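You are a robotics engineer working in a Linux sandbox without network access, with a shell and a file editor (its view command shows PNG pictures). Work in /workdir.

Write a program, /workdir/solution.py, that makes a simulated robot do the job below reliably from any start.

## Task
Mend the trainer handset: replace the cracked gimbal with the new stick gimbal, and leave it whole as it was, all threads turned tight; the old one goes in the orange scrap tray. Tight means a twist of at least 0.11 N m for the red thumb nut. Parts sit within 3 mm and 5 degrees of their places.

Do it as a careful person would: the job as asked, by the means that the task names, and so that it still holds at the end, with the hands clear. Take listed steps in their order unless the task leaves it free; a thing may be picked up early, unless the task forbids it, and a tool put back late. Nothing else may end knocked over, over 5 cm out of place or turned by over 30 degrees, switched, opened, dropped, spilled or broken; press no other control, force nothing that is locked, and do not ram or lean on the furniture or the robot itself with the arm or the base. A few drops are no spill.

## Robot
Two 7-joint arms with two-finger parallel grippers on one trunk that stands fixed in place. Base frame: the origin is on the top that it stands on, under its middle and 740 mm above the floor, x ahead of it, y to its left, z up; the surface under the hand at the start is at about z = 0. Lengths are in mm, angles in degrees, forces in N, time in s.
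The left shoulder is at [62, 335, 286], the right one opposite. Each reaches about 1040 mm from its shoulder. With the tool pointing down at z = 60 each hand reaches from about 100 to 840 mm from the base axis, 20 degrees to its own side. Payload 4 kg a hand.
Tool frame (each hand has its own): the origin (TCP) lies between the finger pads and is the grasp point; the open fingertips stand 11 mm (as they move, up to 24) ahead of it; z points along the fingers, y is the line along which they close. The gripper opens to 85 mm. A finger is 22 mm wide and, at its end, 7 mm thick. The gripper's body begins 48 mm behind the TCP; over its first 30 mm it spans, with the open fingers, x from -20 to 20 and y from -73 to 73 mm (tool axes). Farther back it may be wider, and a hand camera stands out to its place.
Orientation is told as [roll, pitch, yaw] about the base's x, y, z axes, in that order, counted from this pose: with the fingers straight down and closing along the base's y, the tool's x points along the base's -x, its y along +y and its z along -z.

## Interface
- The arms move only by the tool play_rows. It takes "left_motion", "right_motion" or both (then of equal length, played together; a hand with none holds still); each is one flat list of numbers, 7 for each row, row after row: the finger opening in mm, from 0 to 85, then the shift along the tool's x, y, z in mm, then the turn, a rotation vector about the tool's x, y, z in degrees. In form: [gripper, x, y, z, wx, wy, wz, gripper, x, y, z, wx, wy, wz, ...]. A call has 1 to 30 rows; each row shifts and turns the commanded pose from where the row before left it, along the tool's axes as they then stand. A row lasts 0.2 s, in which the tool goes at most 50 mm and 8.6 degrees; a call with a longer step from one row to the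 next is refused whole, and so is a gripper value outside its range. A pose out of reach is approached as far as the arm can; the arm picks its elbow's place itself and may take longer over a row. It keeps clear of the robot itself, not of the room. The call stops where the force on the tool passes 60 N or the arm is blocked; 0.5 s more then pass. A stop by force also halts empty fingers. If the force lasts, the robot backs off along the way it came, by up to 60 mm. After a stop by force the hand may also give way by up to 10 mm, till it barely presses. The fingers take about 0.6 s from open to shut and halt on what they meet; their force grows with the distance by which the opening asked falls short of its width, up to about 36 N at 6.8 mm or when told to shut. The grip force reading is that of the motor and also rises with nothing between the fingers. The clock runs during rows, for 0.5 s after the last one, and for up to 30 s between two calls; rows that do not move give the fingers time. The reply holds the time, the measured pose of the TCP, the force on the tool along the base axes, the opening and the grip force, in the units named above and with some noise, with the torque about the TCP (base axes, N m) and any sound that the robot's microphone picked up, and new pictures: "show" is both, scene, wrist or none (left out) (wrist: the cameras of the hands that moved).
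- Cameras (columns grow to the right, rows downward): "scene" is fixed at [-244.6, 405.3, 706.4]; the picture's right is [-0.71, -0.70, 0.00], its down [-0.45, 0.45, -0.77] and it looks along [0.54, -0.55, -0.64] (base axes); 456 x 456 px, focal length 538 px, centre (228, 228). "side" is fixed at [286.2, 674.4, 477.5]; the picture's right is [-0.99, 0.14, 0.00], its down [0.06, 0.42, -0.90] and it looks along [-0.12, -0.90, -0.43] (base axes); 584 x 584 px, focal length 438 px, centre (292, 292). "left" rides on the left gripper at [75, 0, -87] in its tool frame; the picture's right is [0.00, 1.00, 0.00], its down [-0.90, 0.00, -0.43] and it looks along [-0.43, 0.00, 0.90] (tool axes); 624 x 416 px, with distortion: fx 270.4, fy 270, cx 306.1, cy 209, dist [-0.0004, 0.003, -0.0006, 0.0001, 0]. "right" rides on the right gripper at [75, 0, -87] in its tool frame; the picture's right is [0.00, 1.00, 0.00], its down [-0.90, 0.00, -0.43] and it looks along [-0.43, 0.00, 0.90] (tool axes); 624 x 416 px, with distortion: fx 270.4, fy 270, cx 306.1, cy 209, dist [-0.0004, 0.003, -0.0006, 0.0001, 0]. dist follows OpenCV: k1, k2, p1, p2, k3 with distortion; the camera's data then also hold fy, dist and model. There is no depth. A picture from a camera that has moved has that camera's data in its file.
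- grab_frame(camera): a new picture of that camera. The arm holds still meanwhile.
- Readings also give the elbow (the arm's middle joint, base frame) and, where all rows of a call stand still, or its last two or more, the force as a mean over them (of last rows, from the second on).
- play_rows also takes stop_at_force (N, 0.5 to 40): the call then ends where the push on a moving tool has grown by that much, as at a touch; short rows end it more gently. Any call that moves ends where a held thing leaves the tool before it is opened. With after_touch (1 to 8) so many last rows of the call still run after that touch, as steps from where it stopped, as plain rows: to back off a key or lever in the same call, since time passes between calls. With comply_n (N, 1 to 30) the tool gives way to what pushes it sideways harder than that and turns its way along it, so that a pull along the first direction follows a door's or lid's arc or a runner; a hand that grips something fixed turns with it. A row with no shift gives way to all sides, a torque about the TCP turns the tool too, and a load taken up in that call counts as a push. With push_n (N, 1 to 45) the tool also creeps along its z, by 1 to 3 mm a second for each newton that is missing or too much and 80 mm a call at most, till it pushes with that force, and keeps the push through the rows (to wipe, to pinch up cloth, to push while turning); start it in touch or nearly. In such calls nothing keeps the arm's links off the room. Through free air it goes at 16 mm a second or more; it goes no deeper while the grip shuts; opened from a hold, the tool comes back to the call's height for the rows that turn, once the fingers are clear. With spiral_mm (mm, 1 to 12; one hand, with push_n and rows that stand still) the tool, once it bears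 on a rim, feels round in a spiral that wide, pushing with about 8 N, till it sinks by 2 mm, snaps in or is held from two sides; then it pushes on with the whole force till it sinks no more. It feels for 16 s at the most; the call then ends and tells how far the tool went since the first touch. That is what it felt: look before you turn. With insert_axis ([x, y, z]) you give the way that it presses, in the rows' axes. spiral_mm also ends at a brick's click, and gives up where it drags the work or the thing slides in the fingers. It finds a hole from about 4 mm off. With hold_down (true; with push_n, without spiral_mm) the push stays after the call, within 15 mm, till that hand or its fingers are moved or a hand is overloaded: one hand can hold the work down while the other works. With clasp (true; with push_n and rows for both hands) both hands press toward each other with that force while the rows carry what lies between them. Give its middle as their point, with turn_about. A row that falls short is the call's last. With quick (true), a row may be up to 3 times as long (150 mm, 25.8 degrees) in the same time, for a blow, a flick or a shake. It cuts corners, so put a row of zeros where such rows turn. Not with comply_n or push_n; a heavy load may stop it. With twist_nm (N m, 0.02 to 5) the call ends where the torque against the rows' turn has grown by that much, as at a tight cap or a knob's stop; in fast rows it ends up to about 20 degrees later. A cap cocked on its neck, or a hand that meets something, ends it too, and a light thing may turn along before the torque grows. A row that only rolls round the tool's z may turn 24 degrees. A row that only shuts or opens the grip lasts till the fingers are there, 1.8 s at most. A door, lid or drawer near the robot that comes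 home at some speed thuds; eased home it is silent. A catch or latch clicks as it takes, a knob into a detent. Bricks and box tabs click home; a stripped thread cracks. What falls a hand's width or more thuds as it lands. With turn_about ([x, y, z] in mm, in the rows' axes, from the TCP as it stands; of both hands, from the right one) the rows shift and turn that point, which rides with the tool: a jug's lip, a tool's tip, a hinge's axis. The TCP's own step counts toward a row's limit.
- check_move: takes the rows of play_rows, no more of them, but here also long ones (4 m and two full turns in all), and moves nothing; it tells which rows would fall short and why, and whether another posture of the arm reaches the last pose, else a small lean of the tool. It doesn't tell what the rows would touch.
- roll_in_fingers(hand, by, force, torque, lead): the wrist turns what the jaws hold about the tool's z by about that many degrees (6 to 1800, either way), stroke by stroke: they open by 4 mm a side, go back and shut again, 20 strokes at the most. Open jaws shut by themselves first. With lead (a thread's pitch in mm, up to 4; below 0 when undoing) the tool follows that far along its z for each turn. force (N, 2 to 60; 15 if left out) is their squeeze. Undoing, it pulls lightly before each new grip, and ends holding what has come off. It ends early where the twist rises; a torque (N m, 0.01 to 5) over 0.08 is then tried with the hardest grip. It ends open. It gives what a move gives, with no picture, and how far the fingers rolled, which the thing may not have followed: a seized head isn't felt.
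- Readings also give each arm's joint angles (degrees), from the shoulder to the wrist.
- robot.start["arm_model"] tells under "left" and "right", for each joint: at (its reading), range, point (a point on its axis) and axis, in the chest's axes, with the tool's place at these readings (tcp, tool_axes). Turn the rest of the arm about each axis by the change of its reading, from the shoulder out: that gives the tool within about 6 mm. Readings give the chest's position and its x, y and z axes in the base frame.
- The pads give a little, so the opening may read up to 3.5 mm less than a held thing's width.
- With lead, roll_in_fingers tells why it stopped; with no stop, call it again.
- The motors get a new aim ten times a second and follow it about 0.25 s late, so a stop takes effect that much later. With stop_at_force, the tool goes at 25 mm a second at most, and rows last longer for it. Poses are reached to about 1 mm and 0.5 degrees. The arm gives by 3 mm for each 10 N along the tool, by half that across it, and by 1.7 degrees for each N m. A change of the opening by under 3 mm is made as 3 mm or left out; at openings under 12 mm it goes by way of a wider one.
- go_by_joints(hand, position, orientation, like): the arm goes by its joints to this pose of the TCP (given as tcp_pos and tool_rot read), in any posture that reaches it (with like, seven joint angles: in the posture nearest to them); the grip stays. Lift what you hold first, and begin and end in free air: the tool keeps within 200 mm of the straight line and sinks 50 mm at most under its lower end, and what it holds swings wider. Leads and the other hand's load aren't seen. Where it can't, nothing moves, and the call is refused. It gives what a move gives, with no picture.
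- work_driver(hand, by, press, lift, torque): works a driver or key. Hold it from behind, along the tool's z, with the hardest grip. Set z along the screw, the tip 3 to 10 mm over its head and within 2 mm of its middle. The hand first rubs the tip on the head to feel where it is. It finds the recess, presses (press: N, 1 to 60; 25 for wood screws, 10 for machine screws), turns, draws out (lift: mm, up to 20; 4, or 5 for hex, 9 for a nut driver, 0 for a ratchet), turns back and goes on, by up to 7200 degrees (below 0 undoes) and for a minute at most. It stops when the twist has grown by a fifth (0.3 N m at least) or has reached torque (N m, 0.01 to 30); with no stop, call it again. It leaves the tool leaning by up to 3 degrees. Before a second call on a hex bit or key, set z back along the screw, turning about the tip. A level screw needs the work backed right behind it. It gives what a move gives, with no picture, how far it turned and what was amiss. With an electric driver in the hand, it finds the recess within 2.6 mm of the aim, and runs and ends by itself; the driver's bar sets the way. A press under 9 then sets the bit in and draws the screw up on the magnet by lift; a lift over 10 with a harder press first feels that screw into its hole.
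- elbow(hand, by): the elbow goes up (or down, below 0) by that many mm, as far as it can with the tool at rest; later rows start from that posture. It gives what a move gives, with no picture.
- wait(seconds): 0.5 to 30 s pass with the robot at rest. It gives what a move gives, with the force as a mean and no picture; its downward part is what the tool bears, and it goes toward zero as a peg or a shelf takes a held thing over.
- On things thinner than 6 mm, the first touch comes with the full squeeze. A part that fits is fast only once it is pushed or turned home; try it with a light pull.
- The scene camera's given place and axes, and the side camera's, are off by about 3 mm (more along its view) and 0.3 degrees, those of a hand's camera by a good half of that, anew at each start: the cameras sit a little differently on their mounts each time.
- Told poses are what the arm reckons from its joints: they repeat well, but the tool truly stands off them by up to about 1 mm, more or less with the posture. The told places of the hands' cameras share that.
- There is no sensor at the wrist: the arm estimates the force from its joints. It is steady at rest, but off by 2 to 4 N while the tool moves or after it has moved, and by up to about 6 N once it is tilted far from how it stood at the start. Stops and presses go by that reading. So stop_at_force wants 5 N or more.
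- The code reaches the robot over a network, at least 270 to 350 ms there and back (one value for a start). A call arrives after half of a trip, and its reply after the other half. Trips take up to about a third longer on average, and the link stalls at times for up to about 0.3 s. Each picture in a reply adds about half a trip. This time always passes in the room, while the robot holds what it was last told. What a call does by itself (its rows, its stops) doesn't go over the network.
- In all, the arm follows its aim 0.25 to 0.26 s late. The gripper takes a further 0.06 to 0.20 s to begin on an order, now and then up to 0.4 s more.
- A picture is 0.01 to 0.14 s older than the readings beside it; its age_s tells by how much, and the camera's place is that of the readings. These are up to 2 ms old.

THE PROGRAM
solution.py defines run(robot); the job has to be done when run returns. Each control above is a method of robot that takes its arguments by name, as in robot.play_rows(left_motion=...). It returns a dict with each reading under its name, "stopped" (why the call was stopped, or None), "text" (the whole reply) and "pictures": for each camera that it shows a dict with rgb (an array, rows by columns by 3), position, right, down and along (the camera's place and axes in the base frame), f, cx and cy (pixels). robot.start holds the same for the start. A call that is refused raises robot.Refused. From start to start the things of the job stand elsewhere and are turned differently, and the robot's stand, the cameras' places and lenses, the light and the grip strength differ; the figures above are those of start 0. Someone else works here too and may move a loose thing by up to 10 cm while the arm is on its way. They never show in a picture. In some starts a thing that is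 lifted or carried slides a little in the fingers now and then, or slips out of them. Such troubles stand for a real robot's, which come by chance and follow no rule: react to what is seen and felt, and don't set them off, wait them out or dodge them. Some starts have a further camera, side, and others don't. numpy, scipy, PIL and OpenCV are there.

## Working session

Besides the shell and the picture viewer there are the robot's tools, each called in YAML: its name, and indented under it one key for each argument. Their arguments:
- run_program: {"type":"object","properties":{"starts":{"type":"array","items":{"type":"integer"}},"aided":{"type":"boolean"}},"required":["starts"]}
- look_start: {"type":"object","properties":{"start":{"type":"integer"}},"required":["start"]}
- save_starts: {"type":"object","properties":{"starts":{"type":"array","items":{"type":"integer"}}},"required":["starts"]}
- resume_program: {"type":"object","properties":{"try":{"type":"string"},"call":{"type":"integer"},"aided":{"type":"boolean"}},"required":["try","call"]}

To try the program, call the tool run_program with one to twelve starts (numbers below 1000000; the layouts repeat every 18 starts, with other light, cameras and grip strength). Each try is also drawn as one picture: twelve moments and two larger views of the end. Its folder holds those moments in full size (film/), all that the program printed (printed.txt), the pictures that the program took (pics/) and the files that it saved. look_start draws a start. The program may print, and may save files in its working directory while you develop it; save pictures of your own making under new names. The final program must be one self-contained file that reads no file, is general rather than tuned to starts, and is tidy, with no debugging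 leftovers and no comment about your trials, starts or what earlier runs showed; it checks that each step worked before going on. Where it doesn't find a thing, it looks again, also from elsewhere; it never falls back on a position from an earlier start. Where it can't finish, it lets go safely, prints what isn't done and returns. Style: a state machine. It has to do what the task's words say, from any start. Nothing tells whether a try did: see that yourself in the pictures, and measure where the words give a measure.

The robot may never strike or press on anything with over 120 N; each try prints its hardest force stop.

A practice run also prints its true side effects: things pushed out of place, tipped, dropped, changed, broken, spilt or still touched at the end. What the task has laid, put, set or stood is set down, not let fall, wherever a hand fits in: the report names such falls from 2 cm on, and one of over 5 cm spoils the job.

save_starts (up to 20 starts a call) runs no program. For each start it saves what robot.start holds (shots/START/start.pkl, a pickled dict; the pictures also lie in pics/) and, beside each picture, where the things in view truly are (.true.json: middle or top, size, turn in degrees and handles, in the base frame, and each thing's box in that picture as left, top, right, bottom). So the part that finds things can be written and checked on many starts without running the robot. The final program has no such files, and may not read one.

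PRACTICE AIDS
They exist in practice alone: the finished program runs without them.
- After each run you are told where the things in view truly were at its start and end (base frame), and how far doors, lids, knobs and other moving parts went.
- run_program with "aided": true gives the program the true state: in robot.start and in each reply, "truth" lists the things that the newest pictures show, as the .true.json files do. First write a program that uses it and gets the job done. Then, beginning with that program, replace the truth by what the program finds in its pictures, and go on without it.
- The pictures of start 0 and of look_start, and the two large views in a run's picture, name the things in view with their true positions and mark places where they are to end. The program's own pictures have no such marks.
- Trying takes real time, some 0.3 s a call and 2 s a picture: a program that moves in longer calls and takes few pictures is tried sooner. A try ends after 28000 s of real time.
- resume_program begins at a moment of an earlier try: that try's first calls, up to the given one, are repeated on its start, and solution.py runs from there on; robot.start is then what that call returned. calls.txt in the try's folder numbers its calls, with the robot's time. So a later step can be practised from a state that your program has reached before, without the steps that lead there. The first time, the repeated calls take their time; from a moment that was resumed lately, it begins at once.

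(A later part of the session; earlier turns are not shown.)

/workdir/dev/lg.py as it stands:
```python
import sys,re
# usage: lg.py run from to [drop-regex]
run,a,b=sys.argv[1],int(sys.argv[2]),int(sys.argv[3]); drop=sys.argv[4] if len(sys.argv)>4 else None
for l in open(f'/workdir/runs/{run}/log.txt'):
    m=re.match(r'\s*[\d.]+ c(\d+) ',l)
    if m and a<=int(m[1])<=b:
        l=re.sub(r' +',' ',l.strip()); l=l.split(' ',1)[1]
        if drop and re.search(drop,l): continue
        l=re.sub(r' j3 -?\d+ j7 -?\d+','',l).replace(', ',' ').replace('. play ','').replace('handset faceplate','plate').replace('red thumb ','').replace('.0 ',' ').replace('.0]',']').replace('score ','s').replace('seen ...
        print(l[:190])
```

```bash
cd /workdir; cat > dev/ev.sh <<'E'
for s in "$@"; do echo "== $s"; grep "=====\|!!" /workdir/runs/$s/log.txt | sed 's/  */ /g' | awk '{$1="";print}' | uniq | cut -c1-48 | sed 's/ real.*//; s/===== //' | awk -v p="" '{k=$2; if(k=="!!"||k!=p) printf "%s;",$0; if(k!="!!") p=k}'; echo; done
E
bash dev/ev.sh 020_start3 020_start9 020_start12 020_start11 020_start22 020_start6 020_start14 020_start16; for s in 3 9 11 12 22; do grep -B3 -m3 "STOP.*held thing left" runs/020_start$s/log.txt | sed 's/  */ /g' | grep "play\|carry" | cut -c1-135; done
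```

```text
== 020_start3
 c0 SURVEY; c10 MAKE_ROOM; c10 INSPECT; c19 UNDO_NUTS; c177 !! the thumb nut is no longer in the finge; c330 LIFT_PLATE; c346 SCRAP_OLD; c368 !! the cracked gimbal is not where it was; c382 !! the cracked gimbal is not where it was; c394 !! the cracked gimbal is not where it was; c405 !! the cracked gimbal is not where it was; c417 !! the cracked gimbal is not where it was; c428 !! the cracked gimbal is not where it was; c440 !! the cracked gimbal is not where it was;
== 020_start9
 c0 SURVEY; c9 MAKE_ROOM; c9 INSPECT; c18 UNDO_NUTS; c295 LIFT_PLATE; c306 !! the left hand was stopped: stopped in r; c327 !! the faceplate is nowhere to be seen; c346 !! the faceplate is nowhere to be seen; c365 !! the faceplate is nowhere to be seen; c384 !! the faceplate is nowhere to be seen; c403 !! the faceplate is nowhere to be seen; c422 !! the faceplate is nowhere to be seen;
== 020_start12
 c0 SURVEY; c10 MAKE_ROOM; c10 INSPECT; c19 UNDO_NUTS; c291 !! the thumb nut is not where it was; c293 LIFT_PLATE; c309 SCRAP_OLD; c329 FIT_NEW; c366 FIT_PLATE; c369 !! the faceplate has moved; c381 !! the handset is not where it was; c405 !! the handset is not where it was; c426 !! the left hand was stopped: stopped in r; c445 !! the handset is not where it was; c448 !! the left hand was stopped: stopped in r; c465 !! the handset is not where it was;
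== 020_start11
 c0 SURVEY; c10 MAKE_ROOM; c10 INSPECT; c19 UNDO_NUTS; c301 LIFT_PLATE; c317 SCRAP_OLD; c348 !! the scrap tray is not where it was; c378 FIT_NEW; c399 FIT_PLATE; c419 DO_UP_NUTS; c431 !! the left hand was stopped: stopped in r; c675 PUT_BACK; c692 CHECK;
== 020_start22
 c0 SURVEY; c8 MAKE_ROOM; c24 INSPECT; c33 UNDO_NUTS; c325 LIFT_PLATE; c342 SCRAP_OLD; c362 FIT_NEW; c401 FIT_PLATE; c413 !! the handset is not where it was; c445 DO_UP_NUTS; c572 !! the left hand was stopped: stopped in r; c624 !! the handset is not where it was; c703 !! a thumb nut is not tight yet; c725 PUT_BACK; c742 CHECK;
== 020_start6
 c0 SURVEY; c10 MAKE_ROOM; c26 INSPECT; c35 UNDO_NUTS; c377 LIFT_PLATE; c393 SCRAP_OLD; c413 FIT_NEW; c434 FIT_PLATE; c454 DO_UP_NUTS; c717 PUT_BACK; c734 CHECK; c736 !! the thumb nut does not sit in its place; c738 !! the thumb nut does not sit in its place; c740 !! the thumb nut does not sit in its place; c742 !! the thumb nut does not sit in its place; c744 !! the thumb nut does not sit in its place; c746 !! the thumb nut does not sit in its place; c748 !! the thumb nut does not sit in its place;
== 020_start14
 c0 SURVEY; c10 MAKE_ROOM; c26 INSPECT; c36 UNDO_NUTS; c325 LIFT_PLATE; c341 SCRAP_OLD; c361 FIT_NEW; c367 !! the new gimbal has moved; c389 FIT_PLATE; c409 DO_UP_NUTS; c527 !! a thumb nut is not tight yet; c558 !! a thumb nut is not tight yet; c575 !! a thumb nut is not tight yet; c602 !! a thumb nut is not tight yet; c621 !! a thumb nut is not tight yet; c780 PUT_BACK; c797 CHECK;
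== 020_start16
 c0 SURVEY; c9 MAKE_ROOM; c9 INSPECT; c19 UNDO_NUTS; c321 LIFT_PLATE; c337 SCRAP_OLD; c352 !! the scrap tray is not where it was; c378 !! the scrap tray is not where it was; c410 !! the scrap tray is not where it was; c413 FIT_NEW; c451 FIT_PLATE; c471 DO_UP_NUTS; c689 PUT_BACK; c689 CHECK;
 279.3 c175 . play r 3 [141.8, 185.7, 95.4] [0.1, -0.2, -0.1] F [-1.1, -0.7, -1.5] M -0.12 w 20.3 j3 -34 j7 76 
 281.9 c176 . play r 9 [24.7, 190.2, 40.6] [0.0, 0.3, 12.8] F [0.9, 0.2, 0.3] M -0.08 w 20.3 j3 -34 j7 72 
 283.8 c177 . play r 13 [6] [24.5, 190.3, 38.1] [-0.1, 0.3, 12.8] F [0.8, -2.1, 1.8] M -0.05 w 0.0 j3 -34 j7 72 STOP stopped in row 5 (
 508.8 c304 carry <325.0 475.0 -38.0 y-29.6>
 511.7 c305 . play l 8 [313.0, 127.0, 110.8] [-0.2, 0.2, 172.8] F [1.1, 0.6, -0.2] M -0.19 w 12.1 j3 0 j7 -32 
 514.5 c306 . play l 20 [320.2, 330.3, 110.4] [0.5, -0.1, -147.7] F [1.6, 0.7, 0.9] M -0.13 w 0.0 j3 14 j7 -23 STOP stopped in row 11 (
 765.5 c429 carry <162.1 -156.0 45.8 y-48.1>
 767.7 c430 . play l 3 [40.6, -170.7, 41.6] [0.1, 0.1, 54.0] F [-0.3, -2.0, -1.3] M -0.19 w 20.5 j3 -3 j7 31 
 769.5 c431 . play l 9 [104.0, -162.0, 76.9] [-0.2, 0.2, 79.3] F [-0.6, -0.3, -2.3] M -0.09 w 0.0 j3 4 j7 19 STOP stopped in row 6 (lef
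 736.7 c424 carry <278.2 148.3 0.0 y-101.9>
 738.6 c425 . play l 3 [385.4, 370.1, 44.3] [0.0, 0.0, -145.0] F [2.8, -0.1, -3.1] M -0.04 w 12.1 j3 2 j7 -25 
 740.1 c426 . play l 15 [370.8, 340.7, 108.0] [-0.1, 0.0, -151.2] F [3.8, 1.5, -2.3] M -0.09 w 0.0 j3 -1 j7 -28 STOP stopped in row 4 (
 774.3 c446 carry <385.0 370.0 -38.0 y-55.0>
 776.2 c447 . play l 4 [277.2, 148.5, 111.0] [0.2, 0.1, 168.1] F [0.4, 0.0, -2.5] M -0.08 w 12.1 j3 -14 j7 -36 
 779.8 c448 . play l 15 [382.7, 364.5, 62.3] [0.0, -0.1, -146.2] F [-0.2, -0.1, -0.2] M 0.01 w 0.0 j3 0 j7 -27 STOP stopped in row 15 (
 969.8 c570 carry <245.8 4.7 45.8 y-90.3>
 971.7 c571 . play l 3 [-20.5, -170.3, 41.0] [0.1, -0.1, 61.3] F [0.9, 0.5, -0.7] M -0.14 w 20.4 j3 0 j7 20 
 973.7 c572 . play l 19 [72.9, -108.5, 41.2] [0.1, 0.1, 81.9] F [0.5, -0.6, -0.9] M -0.06 w 0.0 j3 5 j7 16 STOP stopped in row 7 (left 
```

View /workdir/runs/020_start9/film.png

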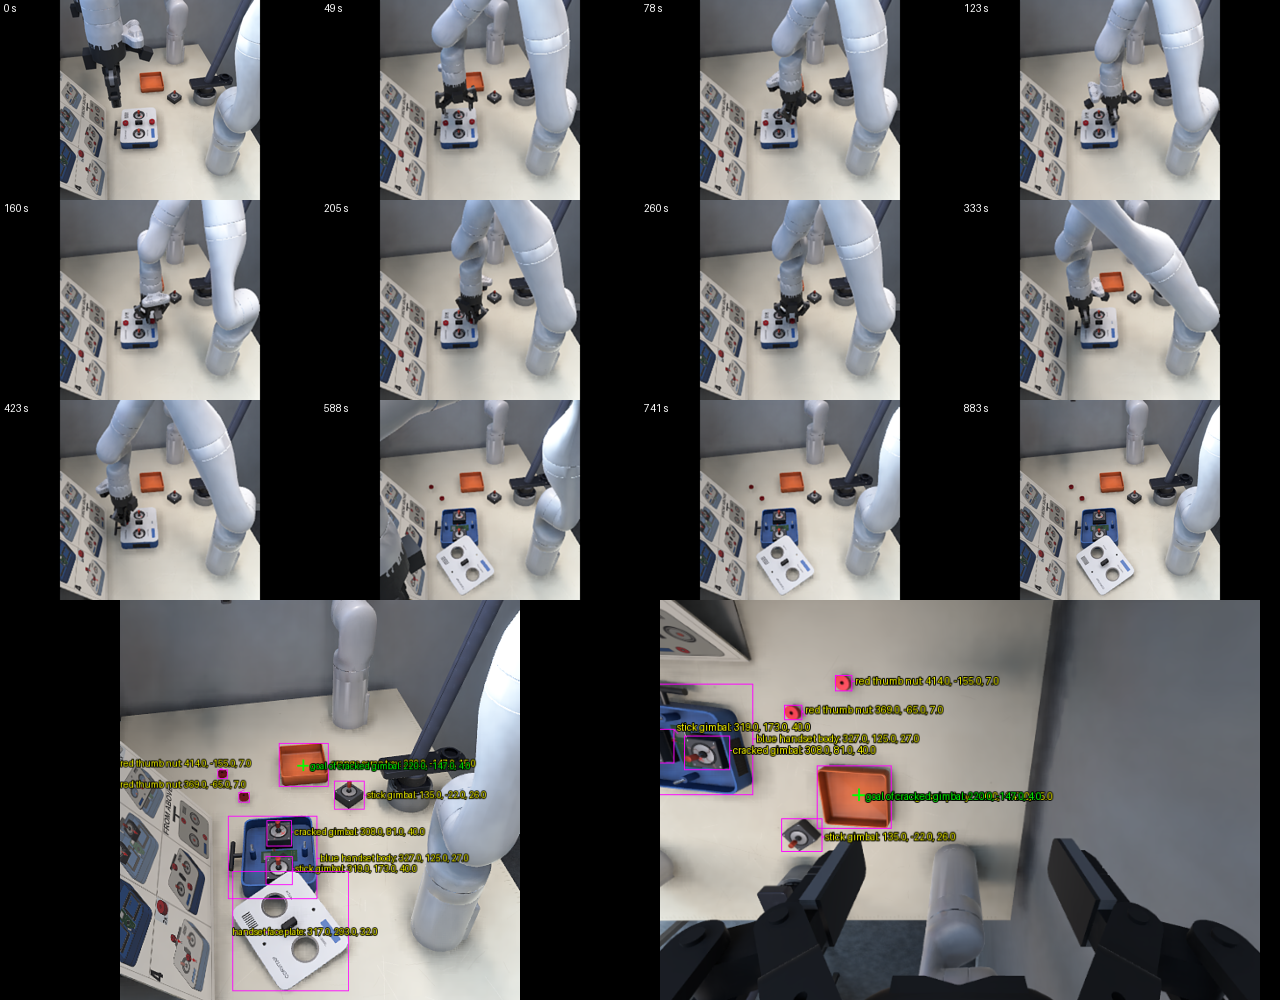

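```bash
cd /workdir && D='TRUE|look (l|r)|approach|fetch|plan|w [36][12]|!!'; python dev/lg.py 020_start3 360 383 "$D" | cut -c1-140 | grep -v "^c[0-9]* [lr] "; echo; for c in 381 405 445 465; do python dev/lg.py 020_start12 $c $c "$D" | grep "fit B"; done;  python dev/lg.py 020_start22 411 413 "$D" | grep fit; grep -h "fit BODY" runs/020*/log.txt | sed 's/.*score//' | awk '$3<0.4{printf "%s/%s ",$1,$3}'; echo; python dev/lg.py 020_start11 346 348 "$D" | grep "fit T"; for c in 352 378 410; do python dev/lg.py 020_start16 $c $c "$D" | grep "fit T"; done; python dev/lg.py 020_start6 736 736 "$D"; python dev/lg.py 020_start12 283 293 "look|w 3"| cut -c1-130;  python dev/lg.py 020_start22 618 624 "look"| cut -c1-150
```

```text
c362 fit GIMBAL <325.1 25.6 0 y-132.9> d [-0.5 -0.4 0. ] [ 0. 0. -0.2] s0.97 v1.00
c362 pick_up cracked gimbal (30.33,left,<0 0 33.6 y-90.0>,<185.1 -200.2 4 y-159.3>)
c362 travel left <325.1 25.6 150 y137.1>
c364 . go_b l 0 [324.6 25.9 149.6] [-0.1 0.2 137] F [-0.5 -0.8 0.8] M -0.17 w 85.3
c366 fit GIMBAL <326 26.4 0 y-132.3> d [-1.2 0.2 0. ] [0. 0. 0.6] s0.97 v1.00
c368 fit GIMBAL <325.4 26.6 0 y-128.0> d [ 0.2 -0.6 0. ] [0. 0. 4.3] s0.69 v1.00
c368 spot cracked gimbal (.) [326. 26.4 0. ] 140.00
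c368 spot -> False
c368 recover
c370 seek cracked gimbal
c370 travel right <280.1 51 370 y-120.0>
c371 . go_b l 0 [277.1 81.1 370.3] [0 -0.1 131.7] F [0.1 0.4 2.6] M -0.06 w 74.4
c372 . go_b l 0 [372.1 437.8 369.8] [0.2 0.1 -160.4] F [-0.5 -0.9 2] M 0.13 w 74.4
c373 . go_b l 0 [415.5 453.9 661.4] [-0.1 33 -160.7] F [-1.1 -1.8 -0.2] M 0.12 w 74.4
c375 spot cracked gimbal (.)
c375 spot -> True
c375 ===== SCRAP_OLD real 1063
c375 pick_up cracked gimbal (30.38,left,<0 0 33.6 y-90.0>,<185.1 -200.2 4 y-159.3>)
c375 travel left <324.6 26.8 150 y136.5>
c377 . go_b l 0 [372.3 437.1 369.7] [-0.1 0.2 -155.7] F [-0.3 -2.5 1.9] M 0.04 w 74.4
c378 . go_b l 0 [324.2 26.7 150] [0 -0.2 136.2] F [0.4 -1.3 1.4] M -0.13 w 74.4
c380 fit GIMBAL <325.8 26.2 0 y-135.6> d [-0.3 1.3 0. ] [ 0. 0. -2.1] s0.90 v1.00
c382 fit GIMBAL <325.7 26.4 0 y-137.6> d [-0.1 -0.3 0. ] [ 0. 0. -2.] s0.69 v1.00
c382 spot cracked gimbal (.) [325.8 26.2 0. ] 140.00
c382 spot -> False
c382 recover

c381 fit BODY <277.4 148.5 0 y-101.9> d [-0.2 -0.4 0. ] [0. 0. 0.] s0.69 v0.35
c405 fit BODY <276.8 148.2 0 y-102.5> d [ 0.3 -0.7 0. ] [ 0. 0. -0.6] s0.70 v0.35
c445 fit BODY <277.3 148.3 0 y-101.9> d [ 0.2 -0.1 0. ] [0. 0. 0.1] s0.66 v0.35
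c465 fit BODY <277.5 148.4 0 y-101.9> d [0. 0.1 0. ] [0. 0. 0.1] s0.66 v0.33
c413 fit PLATE <208.2 42.3 41.6 y-106.4> d [-0.4 0.2 0.5] [-0. -0.2 0.1] s0.91 v0.71
c413 fit BODY <208.4 42.4 -0 y-106.2> d [-0.1 -0.4 0. ] [0. 0. 0.1] s0.64 v0.35
0.90/0.27 0.83/0.20 0.84/0.35 0.89/0.26 0.79/0.28 0.83/0.23 0.85/0.27 0.95/0.26 0.93/0.28 0.79/0.23 0.69/0.35 0.70/0.35 0.72/0.35 0.66/0.35 0.66/0.33 0.87/0.26 0.89/0.26 0.89/0.29 0.87/0.20 0.85/0.28 0.86/0.26 0.84/0.29 0.88/0.17 0.87/0.27 0.86/0.26 0.93/0.28 0.79/0.23 0.64/0.35 0.85/0.27 0.80/0.35 0.98/0.27 0.97/0.24 0.77/0.36 0.82/0.34 0.92/0.26 0.92/0.35 
c348 fit TRAY <340.7 -344.9 0 y67.3> d [2. 5.3 0. ] [ 0. 0. -0.4] s0.60 v0.62
c352 fit TRAY <256.9 334.2 0 y38.4> d [-0.3 0.2 0. ] [ 0. 0. -0.1] s0.62 v0.60
c378 fit TRAY <255 337 0 y38.4> d [0.6 0.5 0. ] [ 0. 0. -0.2] s0.67 v0.60
c410 fit TRAY <255.1 336 0 y38.4> d [-0. -0.6 0. ] [ 0. 0. -0.7] s0.62 v1.00
c736 check_seated faceplate . 2.50
c736 fit CLOSED <229.7 -462.4 0 y14.3> d [-0.3 -0.3 0. ] [ 0. 0. -0.] s0.99 v0.68
c736 fit PLATE <229.4 -462.2 -0.2 y14.4> d [-0.3 0.2 -0.2] [0.2 0.4 0.1] s0.98 v0.96
c736 check_seated thumb nut . 2.50
c736 fit CLOSED <229.7 -462.4 0 y14.3> d [ 0. -0. 0.] [0. 0. 0.] s0.99 v0.68
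c736 fit NUT <242.3 -512.1 37.9 y22.0> d [-0.1 -0.3 -3.1] [0. 0. 0.] s1.00 v1.00
c736 recover
c736 ===== CHECK real 2232
c736 travel right <229.7 -462.4 150 y142.1>
c283 TRUE nut [327 138 60] y69 t0
c283 fit CLOSED <277.4 148.6 -0.5 y-102 t0.6> d [ 0.1 -0.2 -0.5] [ 0.6 0.1 -0. ] s0.88 v0.40
c284 fit NUT <327.7 138.2 52.7 y-102.2> d [-0.2 0.8 0.6] [ 0.1 -0.1 -0. ] s1.00 v0.75
c284 park [277.7 148.7 0. ] ((385.00,370.00,112.07))
c284 plan -> (44.67,left,<0 0 27.3 y-88.8>,<550 280 -0 y-72.3>)
c284 set_down <550 280 -0 y-72.3>
c284 carry <550 280 -0 y-72.3>
c285 l 3 [326.8 138 95.9] [0 0.2 169] F [2 -0.9 1.6] M -0.16 w 21.4
c286 l 16 [549.6 280 41] [0 0.2 -161.3] F [2.8 -1.7 -0.3] M -0.01 w 21.4
c286 lower <550 280 -0 y-72.3>
c287 l 13 [6] [549.9 279.7 26.5] [0 0.3 -161.3] F [2.1 -0.3 0.8] M 0 w 21.4 STOP stopped in row 13 (left hand): the force on the t
c287 lower -> -0.80
c287 release <550 280 -0 y-72.3>
c291 TRUE nut [550 280 7] y98 t0
c291 fit NUT <550.7 280 0 y-72.3> d [0.2 0.7 0. ] [0. 0. 0.] s0.70 v1.00
c291 spot thumb nut (.) [550. 280. -0.] 140.00
c291 spot -> False
c291 !! the thumb nut is not where it was
c291 !! the thumb nut is not where it was
c291 recover
c291 seek thumb nut
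c291 travel left <499.9 330.1 370 y180.0>
c293 spot thumb nut (.)
c293 spot -> True
c293 ===== UNDO_NUTS real 898
c293 ===== LIFT_PLATE real 898
c293 plan -> (34.34,left,<0 0 68.7 y-90.0>,<385 370 -38 y-55.2>)
c293 pick_up faceplate (34.34,left,<0 0 68.7 y-90.0>,<385 370 -38 y-55.2>)
c293 approach left faceplate <0 0 68.7 y-90.0>
c293 travel left <277.7 148.7 150 y168.0>
c618 l 24 [0.14] [246.5 4.6 69.3] [-0.2 -0.4 -20.3] F [-0.9 0 -1.1] M -0.03 w 22.0
c618 regrip thumb nut 140.00
c619 l 1 [246.5 4.9 68.8] [-0.2 -0.4 -20.2] F [-0.1 -0.4 -1.1] M 0.07 w 31.6
c620 TRUE blue handset body [215 26 27] y-120 t0
c620 TRUE stick gimbal [227 73 40] y-120 t0
c620 TRUE stick gimbal [180 -8 40] y-120 t0
c620 TRUE plate [204 32 48] y-120 t0
c620 TRUE nut [159 58 48] y72 t0
c620 TRUE nut [248 7 51] y28 t0
c620 fit CLOSED <203.5 32.6 0 y-120.4> d [-1.9 -0.1 0. ] [0. 0. 1.1] s0.96 v0.68
c621 l 24 [245.8 5.3 68.5] [0 -0.2 -99.9] F [0.5 0.3 -1.5] M -0.03 w 31.6
c622 l 1 [246.7 4.7 69] [0.1 -0.2 -100] F [1.9 -0.7 -1.1] M -0.04 w 21.6
c623 l 24 [0.14] [246.5 4.6 68.1] [-0.2 -0.2 54.2] F [1.8 -0.1 0.3] M 0.04 w 21.6 STOP stopped in row 19 (left hand): the torque grew by the amount as
c623 turned_along thumb nut -280.00
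c624 TRUE blue handset body [213 22 27] y-123 t0
c624 TRUE stick gimbal [228 69 40] y-123 t0
c624 TRUE stick gimbal [177 -10 40] y-123 t0
c624 TRUE plate [202 29 48] y-123 t0
c624 TRUE nut [159 57 48] y69 t0
c624 TRUE nut [245 2 50] y-179 t0
c624 fit CLOSED <204.2 30.3 0 y-121.2> d [1.6 1.7 0. ] [ 0. 0. -0.8] s0.40 v0.55
c624 fit CLOSED <206.3 35.9 0 y-123.3> d [-0.7 0.6 0. ] [0. 0. 1.] s0.28 v0.48
c624 fit CLOSED <205.8 38.9 0 y-126.0> d [ 0.8 -1.7 0. ] [0. 0. 2.3] s0.22 v0.47
c624 fit CLOSED <206.8 43.1 0 y-130.1> d [ 0.7 -3.6 0. ] [0. 0. 2.3] s0.16 v0.44
c624 fit CLOSED <212 43.3 0 y-136.8> d [0.5 0. 0. ] [ 0. 0. -0.5] s0.10 v0.40
c624 fit CLOSED <215 46.8 0 y-136.2> d [-0.4 -0.5 0. ] [0. 0. 4.2] s0.09 v0.38
c624 fit CLOSED <221.4 47.8 0 y-147.7> d [-2.6 2.4 0. ] [ 0. 0. -3.4] s0.14 v0.46
c624 fit CLOSED <221.5 47.5 0 y-149.4> d [0.8 2.7 0. ] [ 0. 0. -1.1] s0.13 v0.46
c624 fit CLOSED <224.5 50.7 0 y-153.5> d [0. 1.5 0. ] [ 0. 0. -1.1] s0.14 v0.46
c624 fit CLOSED <228 52.7 0 y-156.8> d [-0.5 1.1 0. ] [ 0. 0. -0.4] s0.07 v0.48
c624 fit CLOSED <230.2 53.1 0 y-161.2> d [0.8 1.6 0. ] [ 0. 0. -0.8] s0.07 v0.49
c624 fit CLOSED <234.7 56.9 0 y-164.4> d [-1.1 -0.7 0. ] [ 0. 0. -0.] s0.07 v0.50
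c624 fit CLOSED <239.7 56.8 0 y-167.2> d [-2.4 0.4 0. ] [0. 0. 1.2] s0.07 v0.49
c624 !! the handset is not where it was
c624 !! the handset is not where it was
c624 !! the handset is not where it was
c624 recover
```

```bash
cd /workdir && python dev/lg.py 020_start14 516 560 'look|regrip|w 3[12]|TRUE (stick|crack|orange|blue)|turned_along t' | cut -c1-120
```

```text
c516 r 1 [149.2 -52.3 68.3] [0.1 -0.3 -98.7] F [0.8 -1.2 -1.6] M 0.08 w 21.3
c517 TRUE nut [149 -53 48] y157 t0
c517 fit CLOSED <200.5 -49.9 0 y-86.7> d [ 0.2 -0.2 0. ] [ 0. 0. -0.2] s0.96 v0.61
c517 turned_along -> 0.23
c518 r 1 [149.2 -51.9 68.2] [0.2 -0.2 -109.9] F [0.2 -2.2 -2.1] M 0.01 w 22.1
c519 fit CLOSED <200.6 -49.9 0 y-86.7> d [0. 0.1 0. ] [ 0. 0. -0.] s0.96 v0.64
c519 turned_along -> 0.01
c520 r 1 [149.4 -51.8 68.2] [0.1 -0.2 -120.9] F [0.5 -1.9 -3.3] M -0.08 w 21.6
c521 fit CLOSED <200.6 -49.9 0 y-86.7> d [-0. -0. 0.] [0. 0. 0.] s0.93 v0.68
c521 turned_along -> -0.02
c522 r 1 [149.4 -51.9 68.1] [0 0.3 -132.3] F [1.6 0.4 -2.1] M -0.23 w 20.7
c523 fit CLOSED <200.5 -49.8 0 y-86.7> d [-0.1 -0.1 0. ] [0. 0. 0.] s0.95 v0.71
c523 turned_along -> -0.05
c524 r 1 [149.6 -51.4 67.9] [0 0.3 -142.5] F [1.9 1.4 -3.1] M 0.16 w 20.4
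c525 TRUE plate [200 -54 48] y-92 t0
c525 TRUE nut [149 -52 48] y152 t0
c525 fit CLOSED <201.2 -50.4 0 y-88.3> d [0.7 0.7 0. ] [ 0. 0. -1.6] s0.30 v0.71
c525 fit CLOSED <200.8 -54.1 0 y-92.3> d [0.7 0.2 0. ] [ 0. 0. -1.6] s0.95 v0.71
c525 turned_along -> 5.59
c525 drive -> True
c526 r 2 [149 -52.3 68.1] [-0.1 0.2 -147.6] F [0.8 0 -2.8] M 0.1 w 20.7
c527 TRUE plate [200 -56 48] y-93 t0
c527 TRUE nut [149 -53 48] y150 t0
c527 fit CLOSED <200.2 -56 0 y-93.7> d [ 1.9 -0.5 0. ] [ 0. 0. -1.4] s0.93 v0.71
c527 turned_along -> 1.38
c527 !! a thumb nut is not tight yet
c527 recover
c528 r 1 [149.7 -52.8 67.9] [-0.1 0.2 -147.8] F [0.4 -1.7 -3.1] M -0.16 w 33.3
c529 r 3 [149.5 -52.7 150] [-0.2 0.3 -147.8] F [1.2 0.2 -2] M -0.01 w 33.3
c529 ===== DO_UP_NUTS real 1457
c529 tighten thumb nut
c529 drive thumb nut -1202.95
c529 approach right thumb nut <0 0 27.3 y16.9>
c529 travel right <149.3 -52.7 150 y-37.8>
c532 fit CLOSED <200.1 -55.5 0 y-93.8> d [-0.5 -0.1 0. ] [ 0. 0. -0.1] s0.98 v0.76
c534 fit CLOSED <200.2 -55.6 0 y-93.9> d [0.1 0.1 0. ] [ 0. 0. -0.1] s0.96 v0.67
c538 r 1 [149.1 -51.7 68.4] [0.3 -0.1 32.2] F [-1.6 1.1 -1.2] M 0.05 w 20.7
c539 r 1 [149 -51.8 68.3] [-0.1 -0.2 21.6] F [0.3 -0.1 -2.4] M 0.12 w 21.6
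c540 TRUE plate [200 -56 48] y-94 t0
c540 TRUE nut [149 -53 48] y149 t0
c540 fit CLOSED <200 -55.7 0 y-94.1> d [ 0.1 -0.1 0. ] [ 0. 0. -0.2] s1.00 v0.38
c540 turned_along -> 0.25
c541 r 1 [148.4 -52 68.2] [-0.1 -0.1 10.3] F [1.5 -0.4 -1] M 0.08 w 22.1
c542 fit CLOSED <200 -55.9 0 y-94.1> d [ 0.2 -0.1 0. ] [0. 0. 0.] s0.94 v0.40
c542 turned_along -> -0.01
c543 r 1 [149 -51.9 68.3] [0 0 -1.1] F [0.3 0 -2.2] M -0.05 w 21.3
c544 fit CLOSED <200.3 -56.1 0 y-94.3> d [0.2 0.3 0. ] [ 0. 0. -0.2] s0.88 v0.35
c544 turned_along -> 0.16
c545 r 1 [149.3 -51.7 68.3] [0 0.1 -11.1] F [2.7 0.4 0.3] M 0.22 w 20.4
c546 TRUE plate [200 -57 48] y-94 t0
c546 TRUE nut [149 -53 48] y148 t0
c546 fit CLOSED <200.4 -56.3 0 y-94.8> d [0.1 0.1 0. ] [ 0. 0. -0.6] s0.88 v0.38
c546 turned_along -> 0.56
c547 r 1 [149 -51.7 68.2] [0 0.1 -22.2] F [1 0.5 -2.8] M 0.18 w 21.6
c548 fit CLOSED <200.5 -56.2 0 y-94.8> d [-0. 0.1 0. ] [0. 0. 0.] s0.96 v0.46
c548 turned_along -> -0.03
c549 r 1 [148.9 -51.5 68.1] [0 0.1 -33.5] F [1.8 -1 -1.6] M 0.1 w 22.1
c550 fit CLOSED <200.3 -56.3 0 y-94.7> d [ 0.1 -0.2 0. ] [0. 0. 0.] s0.96 v0.49
c550 turned_along -> -0.04
c551 r 1 [149.8 -52.3 68.2] [0 -0.2 -44.9] F [2.6 -1.1 -1] M -0.07 w 21.3
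c552 fit CLOSED <200.2 -56.5 0 y-94.7> d [ 0.3 -0.1 0. ] [0. 0. 0.] s0.96 v0.53
c552 turned_along -> -0.03
c553 r 1 [149.5 -52.4 68.1] [0 -0.2 -55.4] F [-0.7 0.3 -1.3] M 0.24 w 20.4
c554 fit CLOSED <200.3 -56.2 0 y-94.6> d [-0.4 0.1 0. ] [0. 0. 0.1] s0.90 v0.55
c554 turned_along -> -0.14
c555 r 1 [149.7 -52.3 68.1] [0 -0.2 -66.3] F [1.6 -0.1 1.3] M 0.12 w 20.4
c556 TRUE plate [199 -65 48] y-104 t0
c556 TRUE nut [149 -52 48] y138 t0
c556 fit CLOSED <199.7 -56.5 0 y-95.0> d [ 0.3 -0.7 0. ] [ 0. 0. -0.4] s0.16 v0.55
c556 fit CLOSED <200 -61.2 0 y-100.1> d [1.5 0.3 0. ] [ 0. 0. -1.6] s0.37 v0.55
c556 fit CLOSED <199.3 -64.5 0 y-103.8> d [1.2 0.3 0. ] [ 0. 0. -1.2] s0.90 v0.55
c556 turned_along -> 9.19
c556 drive -> True
c557 r 2 [149.7 -52.3 68.1] [0 -0.2 -71.4] F [1.6 -0.1 -1.3] M 0.18 w 21.3
c558 fit CLOSED <199.2 -64.2 0 y-103.9> d [-0.2 -0.2 0. ] [ 0. 0. -0.1] s0.88 v0.54
c558 turned_along -> 0.11
c558 !! a thumb nut is not tight yet
c558 recover
c559 r 1 [149.6 -52.3 68] [0 -0.2 -72] F [1.2 -0.3 -1.1] M -0.05 w 33.3
c560 r 3 [149.1 -52.4 150.4] [0.1 0 -72] F [0.1 -0.6 -2.3] M -0.15 w 33.3
c560 ===== DO_UP_NUTS real 1538
c560 tighten thumb nut
c560 drive thumb nut -1300.26
c560 approach right thumb nut <0 0 27.3 y27.1>
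c560 travel right <149.7 -52 150 y-37.8>
```

```bash
cd /workdir && wc -l src/* && cat src/00_head.py src/10_vision.py
```

```text
   23 src/00_head.py
  331 src/10_vision.py
  142 src/20_parts.py
  216 src/30_arm.py
  244 src/40_plan.py
  271 src/50_worker.py
  377 src/60_job.py
 1604 total
"""Mend the trainer handset: swap its cracked gimbal for the new one.

The job is a state machine (class Job). Every part is found by fitting its
edges to the hand cameras' pictures, is looked at again just before it is
gripped, and is measured in the fingers before it is fitted.
"""

import collections
import enum
import itertools
import math

import cv2
import numpy as np
from scipy.ndimage import maximum_filter1d
from scipy.optimize import least_squares
from scipy.spatial.transform import Rotation


class Setback(Exception):
    """A step did not come off; it may be tried again."""


# ---------------------------------------------------------------- geometry

TOOL_DOWN = np.diag([-1.0, 1.0, -1.0])
UP = np.array([0.0, 0.0, 1.0])


def wrap(angle, period=360.0):
    return (angle + period / 2) % period - period / 2


def rotation(vector):
    """Matrix of a rotation vector given in degrees."""
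    return Rotation.from_rotvec(vector, degrees=True).as_matrix()


def about_z(angle):
    return rotation([0.0, 0.0, angle])


def turn_of(matrix):
    return Rotation.from_matrix(matrix).as_rotvec(degrees=True)


def heading(vector):
    return math.degrees(math.atan2(vector[1], vector[0]))


def flat(vector):
    return math.hypot(vector[0], vector[1])


class Pose:
    """A rigid frame: position p and axes R."""

    def __init__(self, p, R):
        self.p, self.R = np.array(p, float), np.array(R, float)

    @staticmethod
    def level(x, y, z, yaw):
        return Pose([x, y, z], about_z(yaw))

    def __matmul__(self, other):
        return Pose(self.p + self.R @ other.p, self.R @ other.R)

    def inverse(self):
        return Pose(-self.R.T @ self.p, self.R.T)

    def at(self, points):
        return np.asarray(points, float) @ self.R.T + self.p

    def shifted(self, shift):
        return Pose(self.p + shift, self.R)

    def at_height(self, z):
        return Pose([self.p[0], self.p[1], z], self.R)

    def turned(self, angle):
        """The same place, turned about the vertical."""
        return Pose(self.p, about_z(angle) @ self.R)

    def nudged(self, change):
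        """Shifted and turned along its own axes."""
        return self @ Pose(change[:3], rotation(change[3:]))

    @property
    def yaw(self):
        return heading([self.R[0, 0] + self.R[1, 1], self.R[1, 0] - self.R[0, 1]])

    @property
    def tilt(self):
        return math.degrees(math.acos(min(1.0, abs(self.R[2, 2]))))


# ---------------------------------------------------------------- pictures

RED, GREEN, BLUE, GREY, REDNESS = range(5)

# Half of the gripper's own outline in a hand camera (tangents), by opening.
GRIPPER_OUTLINE = {
    0: [(0, .06), (.05, .06), (.11, .12), (.13, .26), (.32, .29), (1.2, .95), (0, .95), (0, .3), (0, .2)],
    48: [(.185, .085), (.245, .085), (.31, .14), (.39, .26), (.60, .30), (1.2, .80), (.19, .95), (.215, .45), (.165, .22)],
    85: [(.335, .13), (.42, .13), (.52, .21), (.65, .35), (.89, .40), (1.2, .68), (.27, .95), (.44, .50), (.32, .27)],
}
PALM_OUTLINE = [(0, .60), (.25, .60), (.40, .75), (.40, .95), (0, .95)]


class View:
    """A picture with its camera, and which of its pixels show the room."""

    def __init__(self, picture, opening, mount=None):
        """The mount is how the camera truly sits, once that is known."""
        rgb = cv2.GaussianBlur(np.asarray(picture["rgb"], np.float32), (0, 0), 0.6)
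        self.image = np.dstack([rgb, rgb.mean(axis=2)])
        axes = np.array([picture["right"], picture["down"], picture["along"]], float).T
        self.told = Pose(picture["position"], axes)
        self.camera = self.told if mount is None else self.told.nudged(mount)
        self.slack = 1.7 if mount is None else 1.1    # mm by which an edge may seem out of place
        self.focal = np.array([picture["f"], picture.get("fy", picture["f"])], float)
        self.centre = np.array([picture["cx"], picture["cy"]], float)
        self.dist = np.array(picture.get("dist", np.zeros(5)), float)
        self.clear = np.zeros(rgb.shape[:2], np.uint8)
        self.clear[3:-3, 3:-3] = 1
        self.hide_gripper(opening)

    def hide_gripper(self, opening):
        table = np.array(list(GRIPPER_OUTLINE.values()))
        finger = np.apply_along_axis(lambda v: np.interp(opening, list(GRIPPER_OUTLINE), v), 0, table)
        for outline in (finger, np.array(PALM_OUTLINE)):
            for side in (-1, 1):
                corners = outline * [side, 1] * self.focal + self.centre
                cv2.fillPoly(self.clear, [np.round(corners).astype(np.int32)], 0)

    def hide(self, body, *windows):
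        """Leave out what lies behind a convex body, but for its windows; each is a set of points."""
        shown = np.ones_like(self.clear)
        for points in (body, *windows):
            corners = cv2.convexHull(np.round(self.project(points)).astype(np.int32))
            cv2.fillPoly(shown, [corners], int(points is not body))
        self.clear &= cv2.erode(shown, np.ones((3, 3)))

    def project(self, points, camera=None):
        camera = camera or self.camera
        local = (np.asarray(points, float) - camera.p) @ camera.R
        depth = np.maximum(local[..., 2], 1.0)
        x, y = local[..., 0] / depth, local[..., 1] / depth
        r2 = x * x + y * y
        k1, k2, p1, p2, k3 = self.dist
        gain = 1 + r2 * (k1 + r2 * (k2 + r2 * k3))
        u = x * gain + 2 * p1 * x * y + p2 * (r2 + 2 * x * x)
        v = y * gain + p1 * (r2 + 2 * y * y) + 2 * p2 * x * y
        pixels = np.stack([u, v], axis=-1) * self.focal + self.centre
        pixels[(local[..., 2] < 20) | (r2 > 4)] = -9999
        return pixels

    def sample(self, pixels):
        """Colours at these pixels, and whether each is in clear view."""
        grid = np.asarray(pixels, np.float32).reshape(len(pixels), -1, 2)
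        colours = cv2.remap(self.image, grid, None, cv2.INTER_LINEAR)
        seen = cv2.remap(self.clear, grid, None, cv2.INTER_NEAREST) > 0
        colours = np.dstack([colours, np.maximum(100 + colours[..., RED] - 1.1 * colours[..., GREEN], 0)])
        return colours.reshape(pixels.shape[:-1] + (5,)), seen.reshape(pixels.shape[:-1])

    def from_above(self, xs, ys, z):
        """The picture as a map of the level z: rows follow x, columns y."""
        x, y = np.meshgrid(xs, ys, indexing="ij")
        return self.sample(self.project(np.stack([x, y, np.full(x.shape, z)], axis=-1)))


# ---------------------------------------------------------------- shapes

ALWAYS, FAR, NEAR = 0, -1, 1


def circle(x, y, radius, count):
    angles = (np.arange(count) + 0.5) * 2 * np.pi / count
    outward = np.stack([np.cos(angles), np.sin(angles)], axis=1)
    return np.array([x, y]) + radius * outward, outward


def sides(corners, inset, count):
    """Points along a counter-clockwise polygon, away from its corners."""
    points, outward = [], []
    corners = np.array(corners, float)
    for a, b in zip(corners, np.roll(corners, -1, axis=0)):
        length = np.linalg.norm(b - a)
        along = (b - a) / length
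        points += [a + along * s for s in np.linspace(inset, length - inset, count)]
        outward += [[along[1], -along[0]]] * count
    return np.array(points), np.array(outward)


def box(x, y, half_x, half_y, inset, count):
    return sides([(x - half_x, y - half_y), (x + half_x, y - half_y),
                  (x + half_x, y + half_y), (x - half_x, y + half_y)], inset, count)


def edge(outline, z, channel, dark_inside=True, when=ALWAYS):
    """Rows of [point, outward direction, colour channel, contrast sign, visibility].

    A solid's top edge stands out on its FAR side, its foot on its NEAR side.
    """
    points, outward = outline
    rest = np.tile([0, channel, 1 if dark_inside else -1, when], (len(points), 1))
    return np.column_stack([points, np.full(len(points), z), outward, rest])


class Shape:
    """The edges by which a part is known, in the part's own frame."""

    def __init__(self, period, *edges):
        rows = np.vstack(edges)
        self.period = period
        self.points, self.outward = rows[:, :3], rows[:, 3:6]
        self.channel, self.sign, self.when = rows[:, 6].astype(int), rows[:, 7], rows[:, 8]
        self.radius = np.hypot(rows[:, 0], rows[:, 1]).max()


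Match = collections.namedtuple("Match", "view points pixels normals found")
Fit = collections.namedtuple("Fit", "pose score seen")


def match_edges(view, shape, pose, reach):
    """Look for each visible edge point within reach pixels across the edge."""
    points, outward = pose.at(shape.points), shape.outward @ pose.R.T
    facing = np.digitize(np.sum((view.camera.p - points) * outward, axis=1), [0, 6]) - 1
    pixels = view.project(points)
    tangent = view.project(points + np.cross(pose.R[:, 2], outward)) - pixels
    normals = np.stack([tangent[:, 1], -tangent[:, 0]], axis=1)
    normals /= np.linalg.norm(normals, axis=1, keepdims=True) + 1e-9
    normals *= np.sign(np.sum(normals * (view.project(points + outward) - pixels), axis=1))[:, None]
    steps = np.arange(-reach - 1.5, reach + 1.6, 0.5)
    colours, seen = view.sample(pixels[:, None] + steps[None, :, None] * normals[:, None])
    index = np.arange(len(points))
    values = colours[index, :, shape.channel]
    slope = (values[:, 4:] - values[:, :-4]) * shape.sign[:, None]
    slope *= seen[:, 4:] & seen[:, :-4]
    contrast = slope / (values[:, 4:] + values[:, :-4] + 30)
    inner, offsets = slope[:, 1:-1], steps[3:-3]
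    peak = (inner >= slope[:, :-2]) & (inner > slope[:, 2:]) & (inner > 4) & (contrast[:, 1:-1] > 0.035)
    merit = peak * np.sqrt(np.abs(contrast[:, 1:-1])) * np.exp(-0.5 * (offsets / reach) ** 2)
    best = merit.argmax(axis=1)
    a, b, c = (slope[index, best + k] for k in range(3))
    offset = offsets[best] + 0.25 * (a - c) / np.minimum(a - 2 * b + c, -1e-6)
    middle = len(steps) // 2
    visible = seen[:, middle - 3:middle + 4].all(axis=1) & ((shape.when == ALWAYS) | (shape.when == facing))
    found = merit[index, best] > 0
    pixels = pixels + (offset * found)[:, None] * normals
    return Match(view, shape.points[visible], pixels[visible], normals[visible], found[visible])


def edge_errors(match, pose, camera=None):
    if not match.found.any():
        return np.zeros(0)
    gaps = match.view.project(pose.at(match.points), camera) - match.pixels
    return np.sum(gaps * match.normals, axis=1)[match.found]


def solve(errors, start, spread, scale):
    """Robust least squares, each unknown held to zero by its spread."""
    x = np.array(start, float)
    free = np.flatnonzero(spread)
    for _ in range(3):
        now = errors(x)
        slopes = np.array([(errors(x + 0.01 * np.eye(len(x))[i]) - now) / 0.01 for i in free])
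        weighted = slopes / (1 + (now / scale) ** 2) ** 2
        prior = 1 / np.asarray(spread, float)[free] ** 2
        x[free] -= np.linalg.solve(weighted @ slopes.T + np.diag(prior), weighted @ now + prior * x[free])
    return x


ON_TABLE = (6, 6, 0, 0, 0, 6)
IN_SPACE = (5, 5, 5, 8, 8, 8)


def fit(views, shape, guess, spread=ON_TABLE, reaches=(7, 4, 2.5, 2)):
    """The pose near the guess at which the shape's edges lie on the pictures' edges.

    The score is the share of the edges in view that are found; seen is the share that is in view.
    """
    change, spread = np.zeros(6), np.array(spread) * [1, 1, 1, 1, 1, shape.period > 0]
    for reach in reaches:
        matches = [match_edges(view, shape, guess.nudged(change), reach) for view in views]
        change = solve(lambda x: np.concatenate([edge_errors(m, guess.nudged(x)) for m in matches]),
                       change, spread, reach / 2)
    pose, hits, visible = guess.nudged(change), 0, 0
    for view in views:
        scale = view.focal[0] / np.linalg.norm(view.camera.p - pose.p)
        tolerance = np.clip(view.slack * scale, 1.0, 1.45 * view.slack)
        match = match_edges(view, shape, pose, 2 if tolerance < 1.7 else 3)
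        hits += np.sum(np.abs(edge_errors(match, pose)) < tolerance)
        visible += len(match.points)
    return Fit(pose, hits / max(visible, 20), visible / np.sum(np.where(shape.when == ALWAYS, 1, 0.5)))


def edge_strengths(view, xs, ys, z, channel, bins):
    """For each edge direction, how well each cell of the level z shows such an edge."""
    colours, seen = view.from_above(xs, ys, z)
    values = np.ascontiguousarray(colours[..., channel])
    scale = cv2.erode(seen.astype(np.uint8), np.ones((3, 3))) / (cv2.blur(values, (3, 3)) + 20)
    along_x, along_y = (cv2.Sobel(values, -1, *order) * scale / 8 for order in ((0, 1), (1, 0)))
    size = np.hypot(along_x, along_y) + 1e-6
    strengths = []
    for angle in np.arange(bins) * 2 * np.pi / bins:
        agreement = (along_x * math.cos(angle) + along_y * math.sin(angle)) / size
        strength = np.maximum(agreement, 0) ** 8 * size ** 2 / (size ** 2 + 0.02 ** 2)
        strengths.append(cv2.GaussianBlur(strength.astype(np.float32), (0, 0), 0.8))
    return strengths


def search(view, shape, low, high, z=0.0, near_yaw=0.0, count=5, cell=2.5, bins=16):
    """Fits of a level shape whose origin lies between the corners low and high, best first."""
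    pad = int(shape.radius / cell) + 2
    xs, ys = (np.arange(a - pad * cell, b + (pad + 1) * cell, cell) for a, b in zip(low, high))
    rows, columns = len(xs) - 2 * pad, len(ys) - 2 * pad
    chosen = np.random.default_rng(0).permutation(len(shape.points))[:90]
    layers = {key: edge_strengths(view, xs, ys, z + key[0], key[1], bins)
              for key in set(zip(shape.points[chosen, 2], shape.channel[chosen]))}
    best, best_yaw = np.zeros((2, rows, columns), np.float32)
    for yaw in near_yaw + np.arange(-shape.period / 2, shape.period / 2 + 1, 4.0 if shape.radius > 40 else 10.0):
        total = np.zeros((rows, columns), np.float32)
        cells = np.round(shape.points @ about_z(yaw).T / cell).astype(int) + pad
        for k in chosen:
            direction = round((heading(shape.outward[k] * shape.sign[k]) + yaw) * bins / 360) % bins
            i, j = cells[k, :2]
            total += layers[shape.points[k, 2], shape.channel[k]][direction][i:i + rows, j:j + columns]
        best_yaw[total > best] = yaw
        best = np.maximum(best, total)
    fits = []
    for _ in range(count):
        i, j = np.unravel_index(best.argmax(), best.shape)
        guess = Pose.level(xs[i + pad], ys[j + pad], z, best_yaw[i, j])
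        for turn in (0, 180) if shape.period == 360 else (0,):
            found = fit([view], shape, guess.turned(turn), reaches=(4, 3, 2))
            fits.append(found._replace(score=found.score * min(1.0, found.seen / 0.4)))
        cv2.circle(best, (int(j), int(i)), int(15 / cell), 0, -1)
    return sorted(fits, key=lambda f: -f.score)


def calibrate(views, shape, guess):
    """How a hand camera truly sits on its mount, from views of one part from all round."""
    x = np.zeros(12)
    for reach in (6, 3, 2, 2):
        for view in views:
            view.camera = view.told.nudged(x[6:])
        matches = [match_edges(view, shape, guess.nudged(x[:6]), reach) for view in views]
        x = solve(lambda v: np.concatenate([edge_errors(m, guess.nudged(v[:6]), m.view.told.nudged(v[6:]))
                                            for m in matches]),
                  x, ON_TABLE + (3, 3, 5, 0.3, 0.3, 0.3), reach / 2)
    for view in views:
        view.camera = view.told.nudged(x[6:])
    return x[6:], guess.nudged(x[:6])
```

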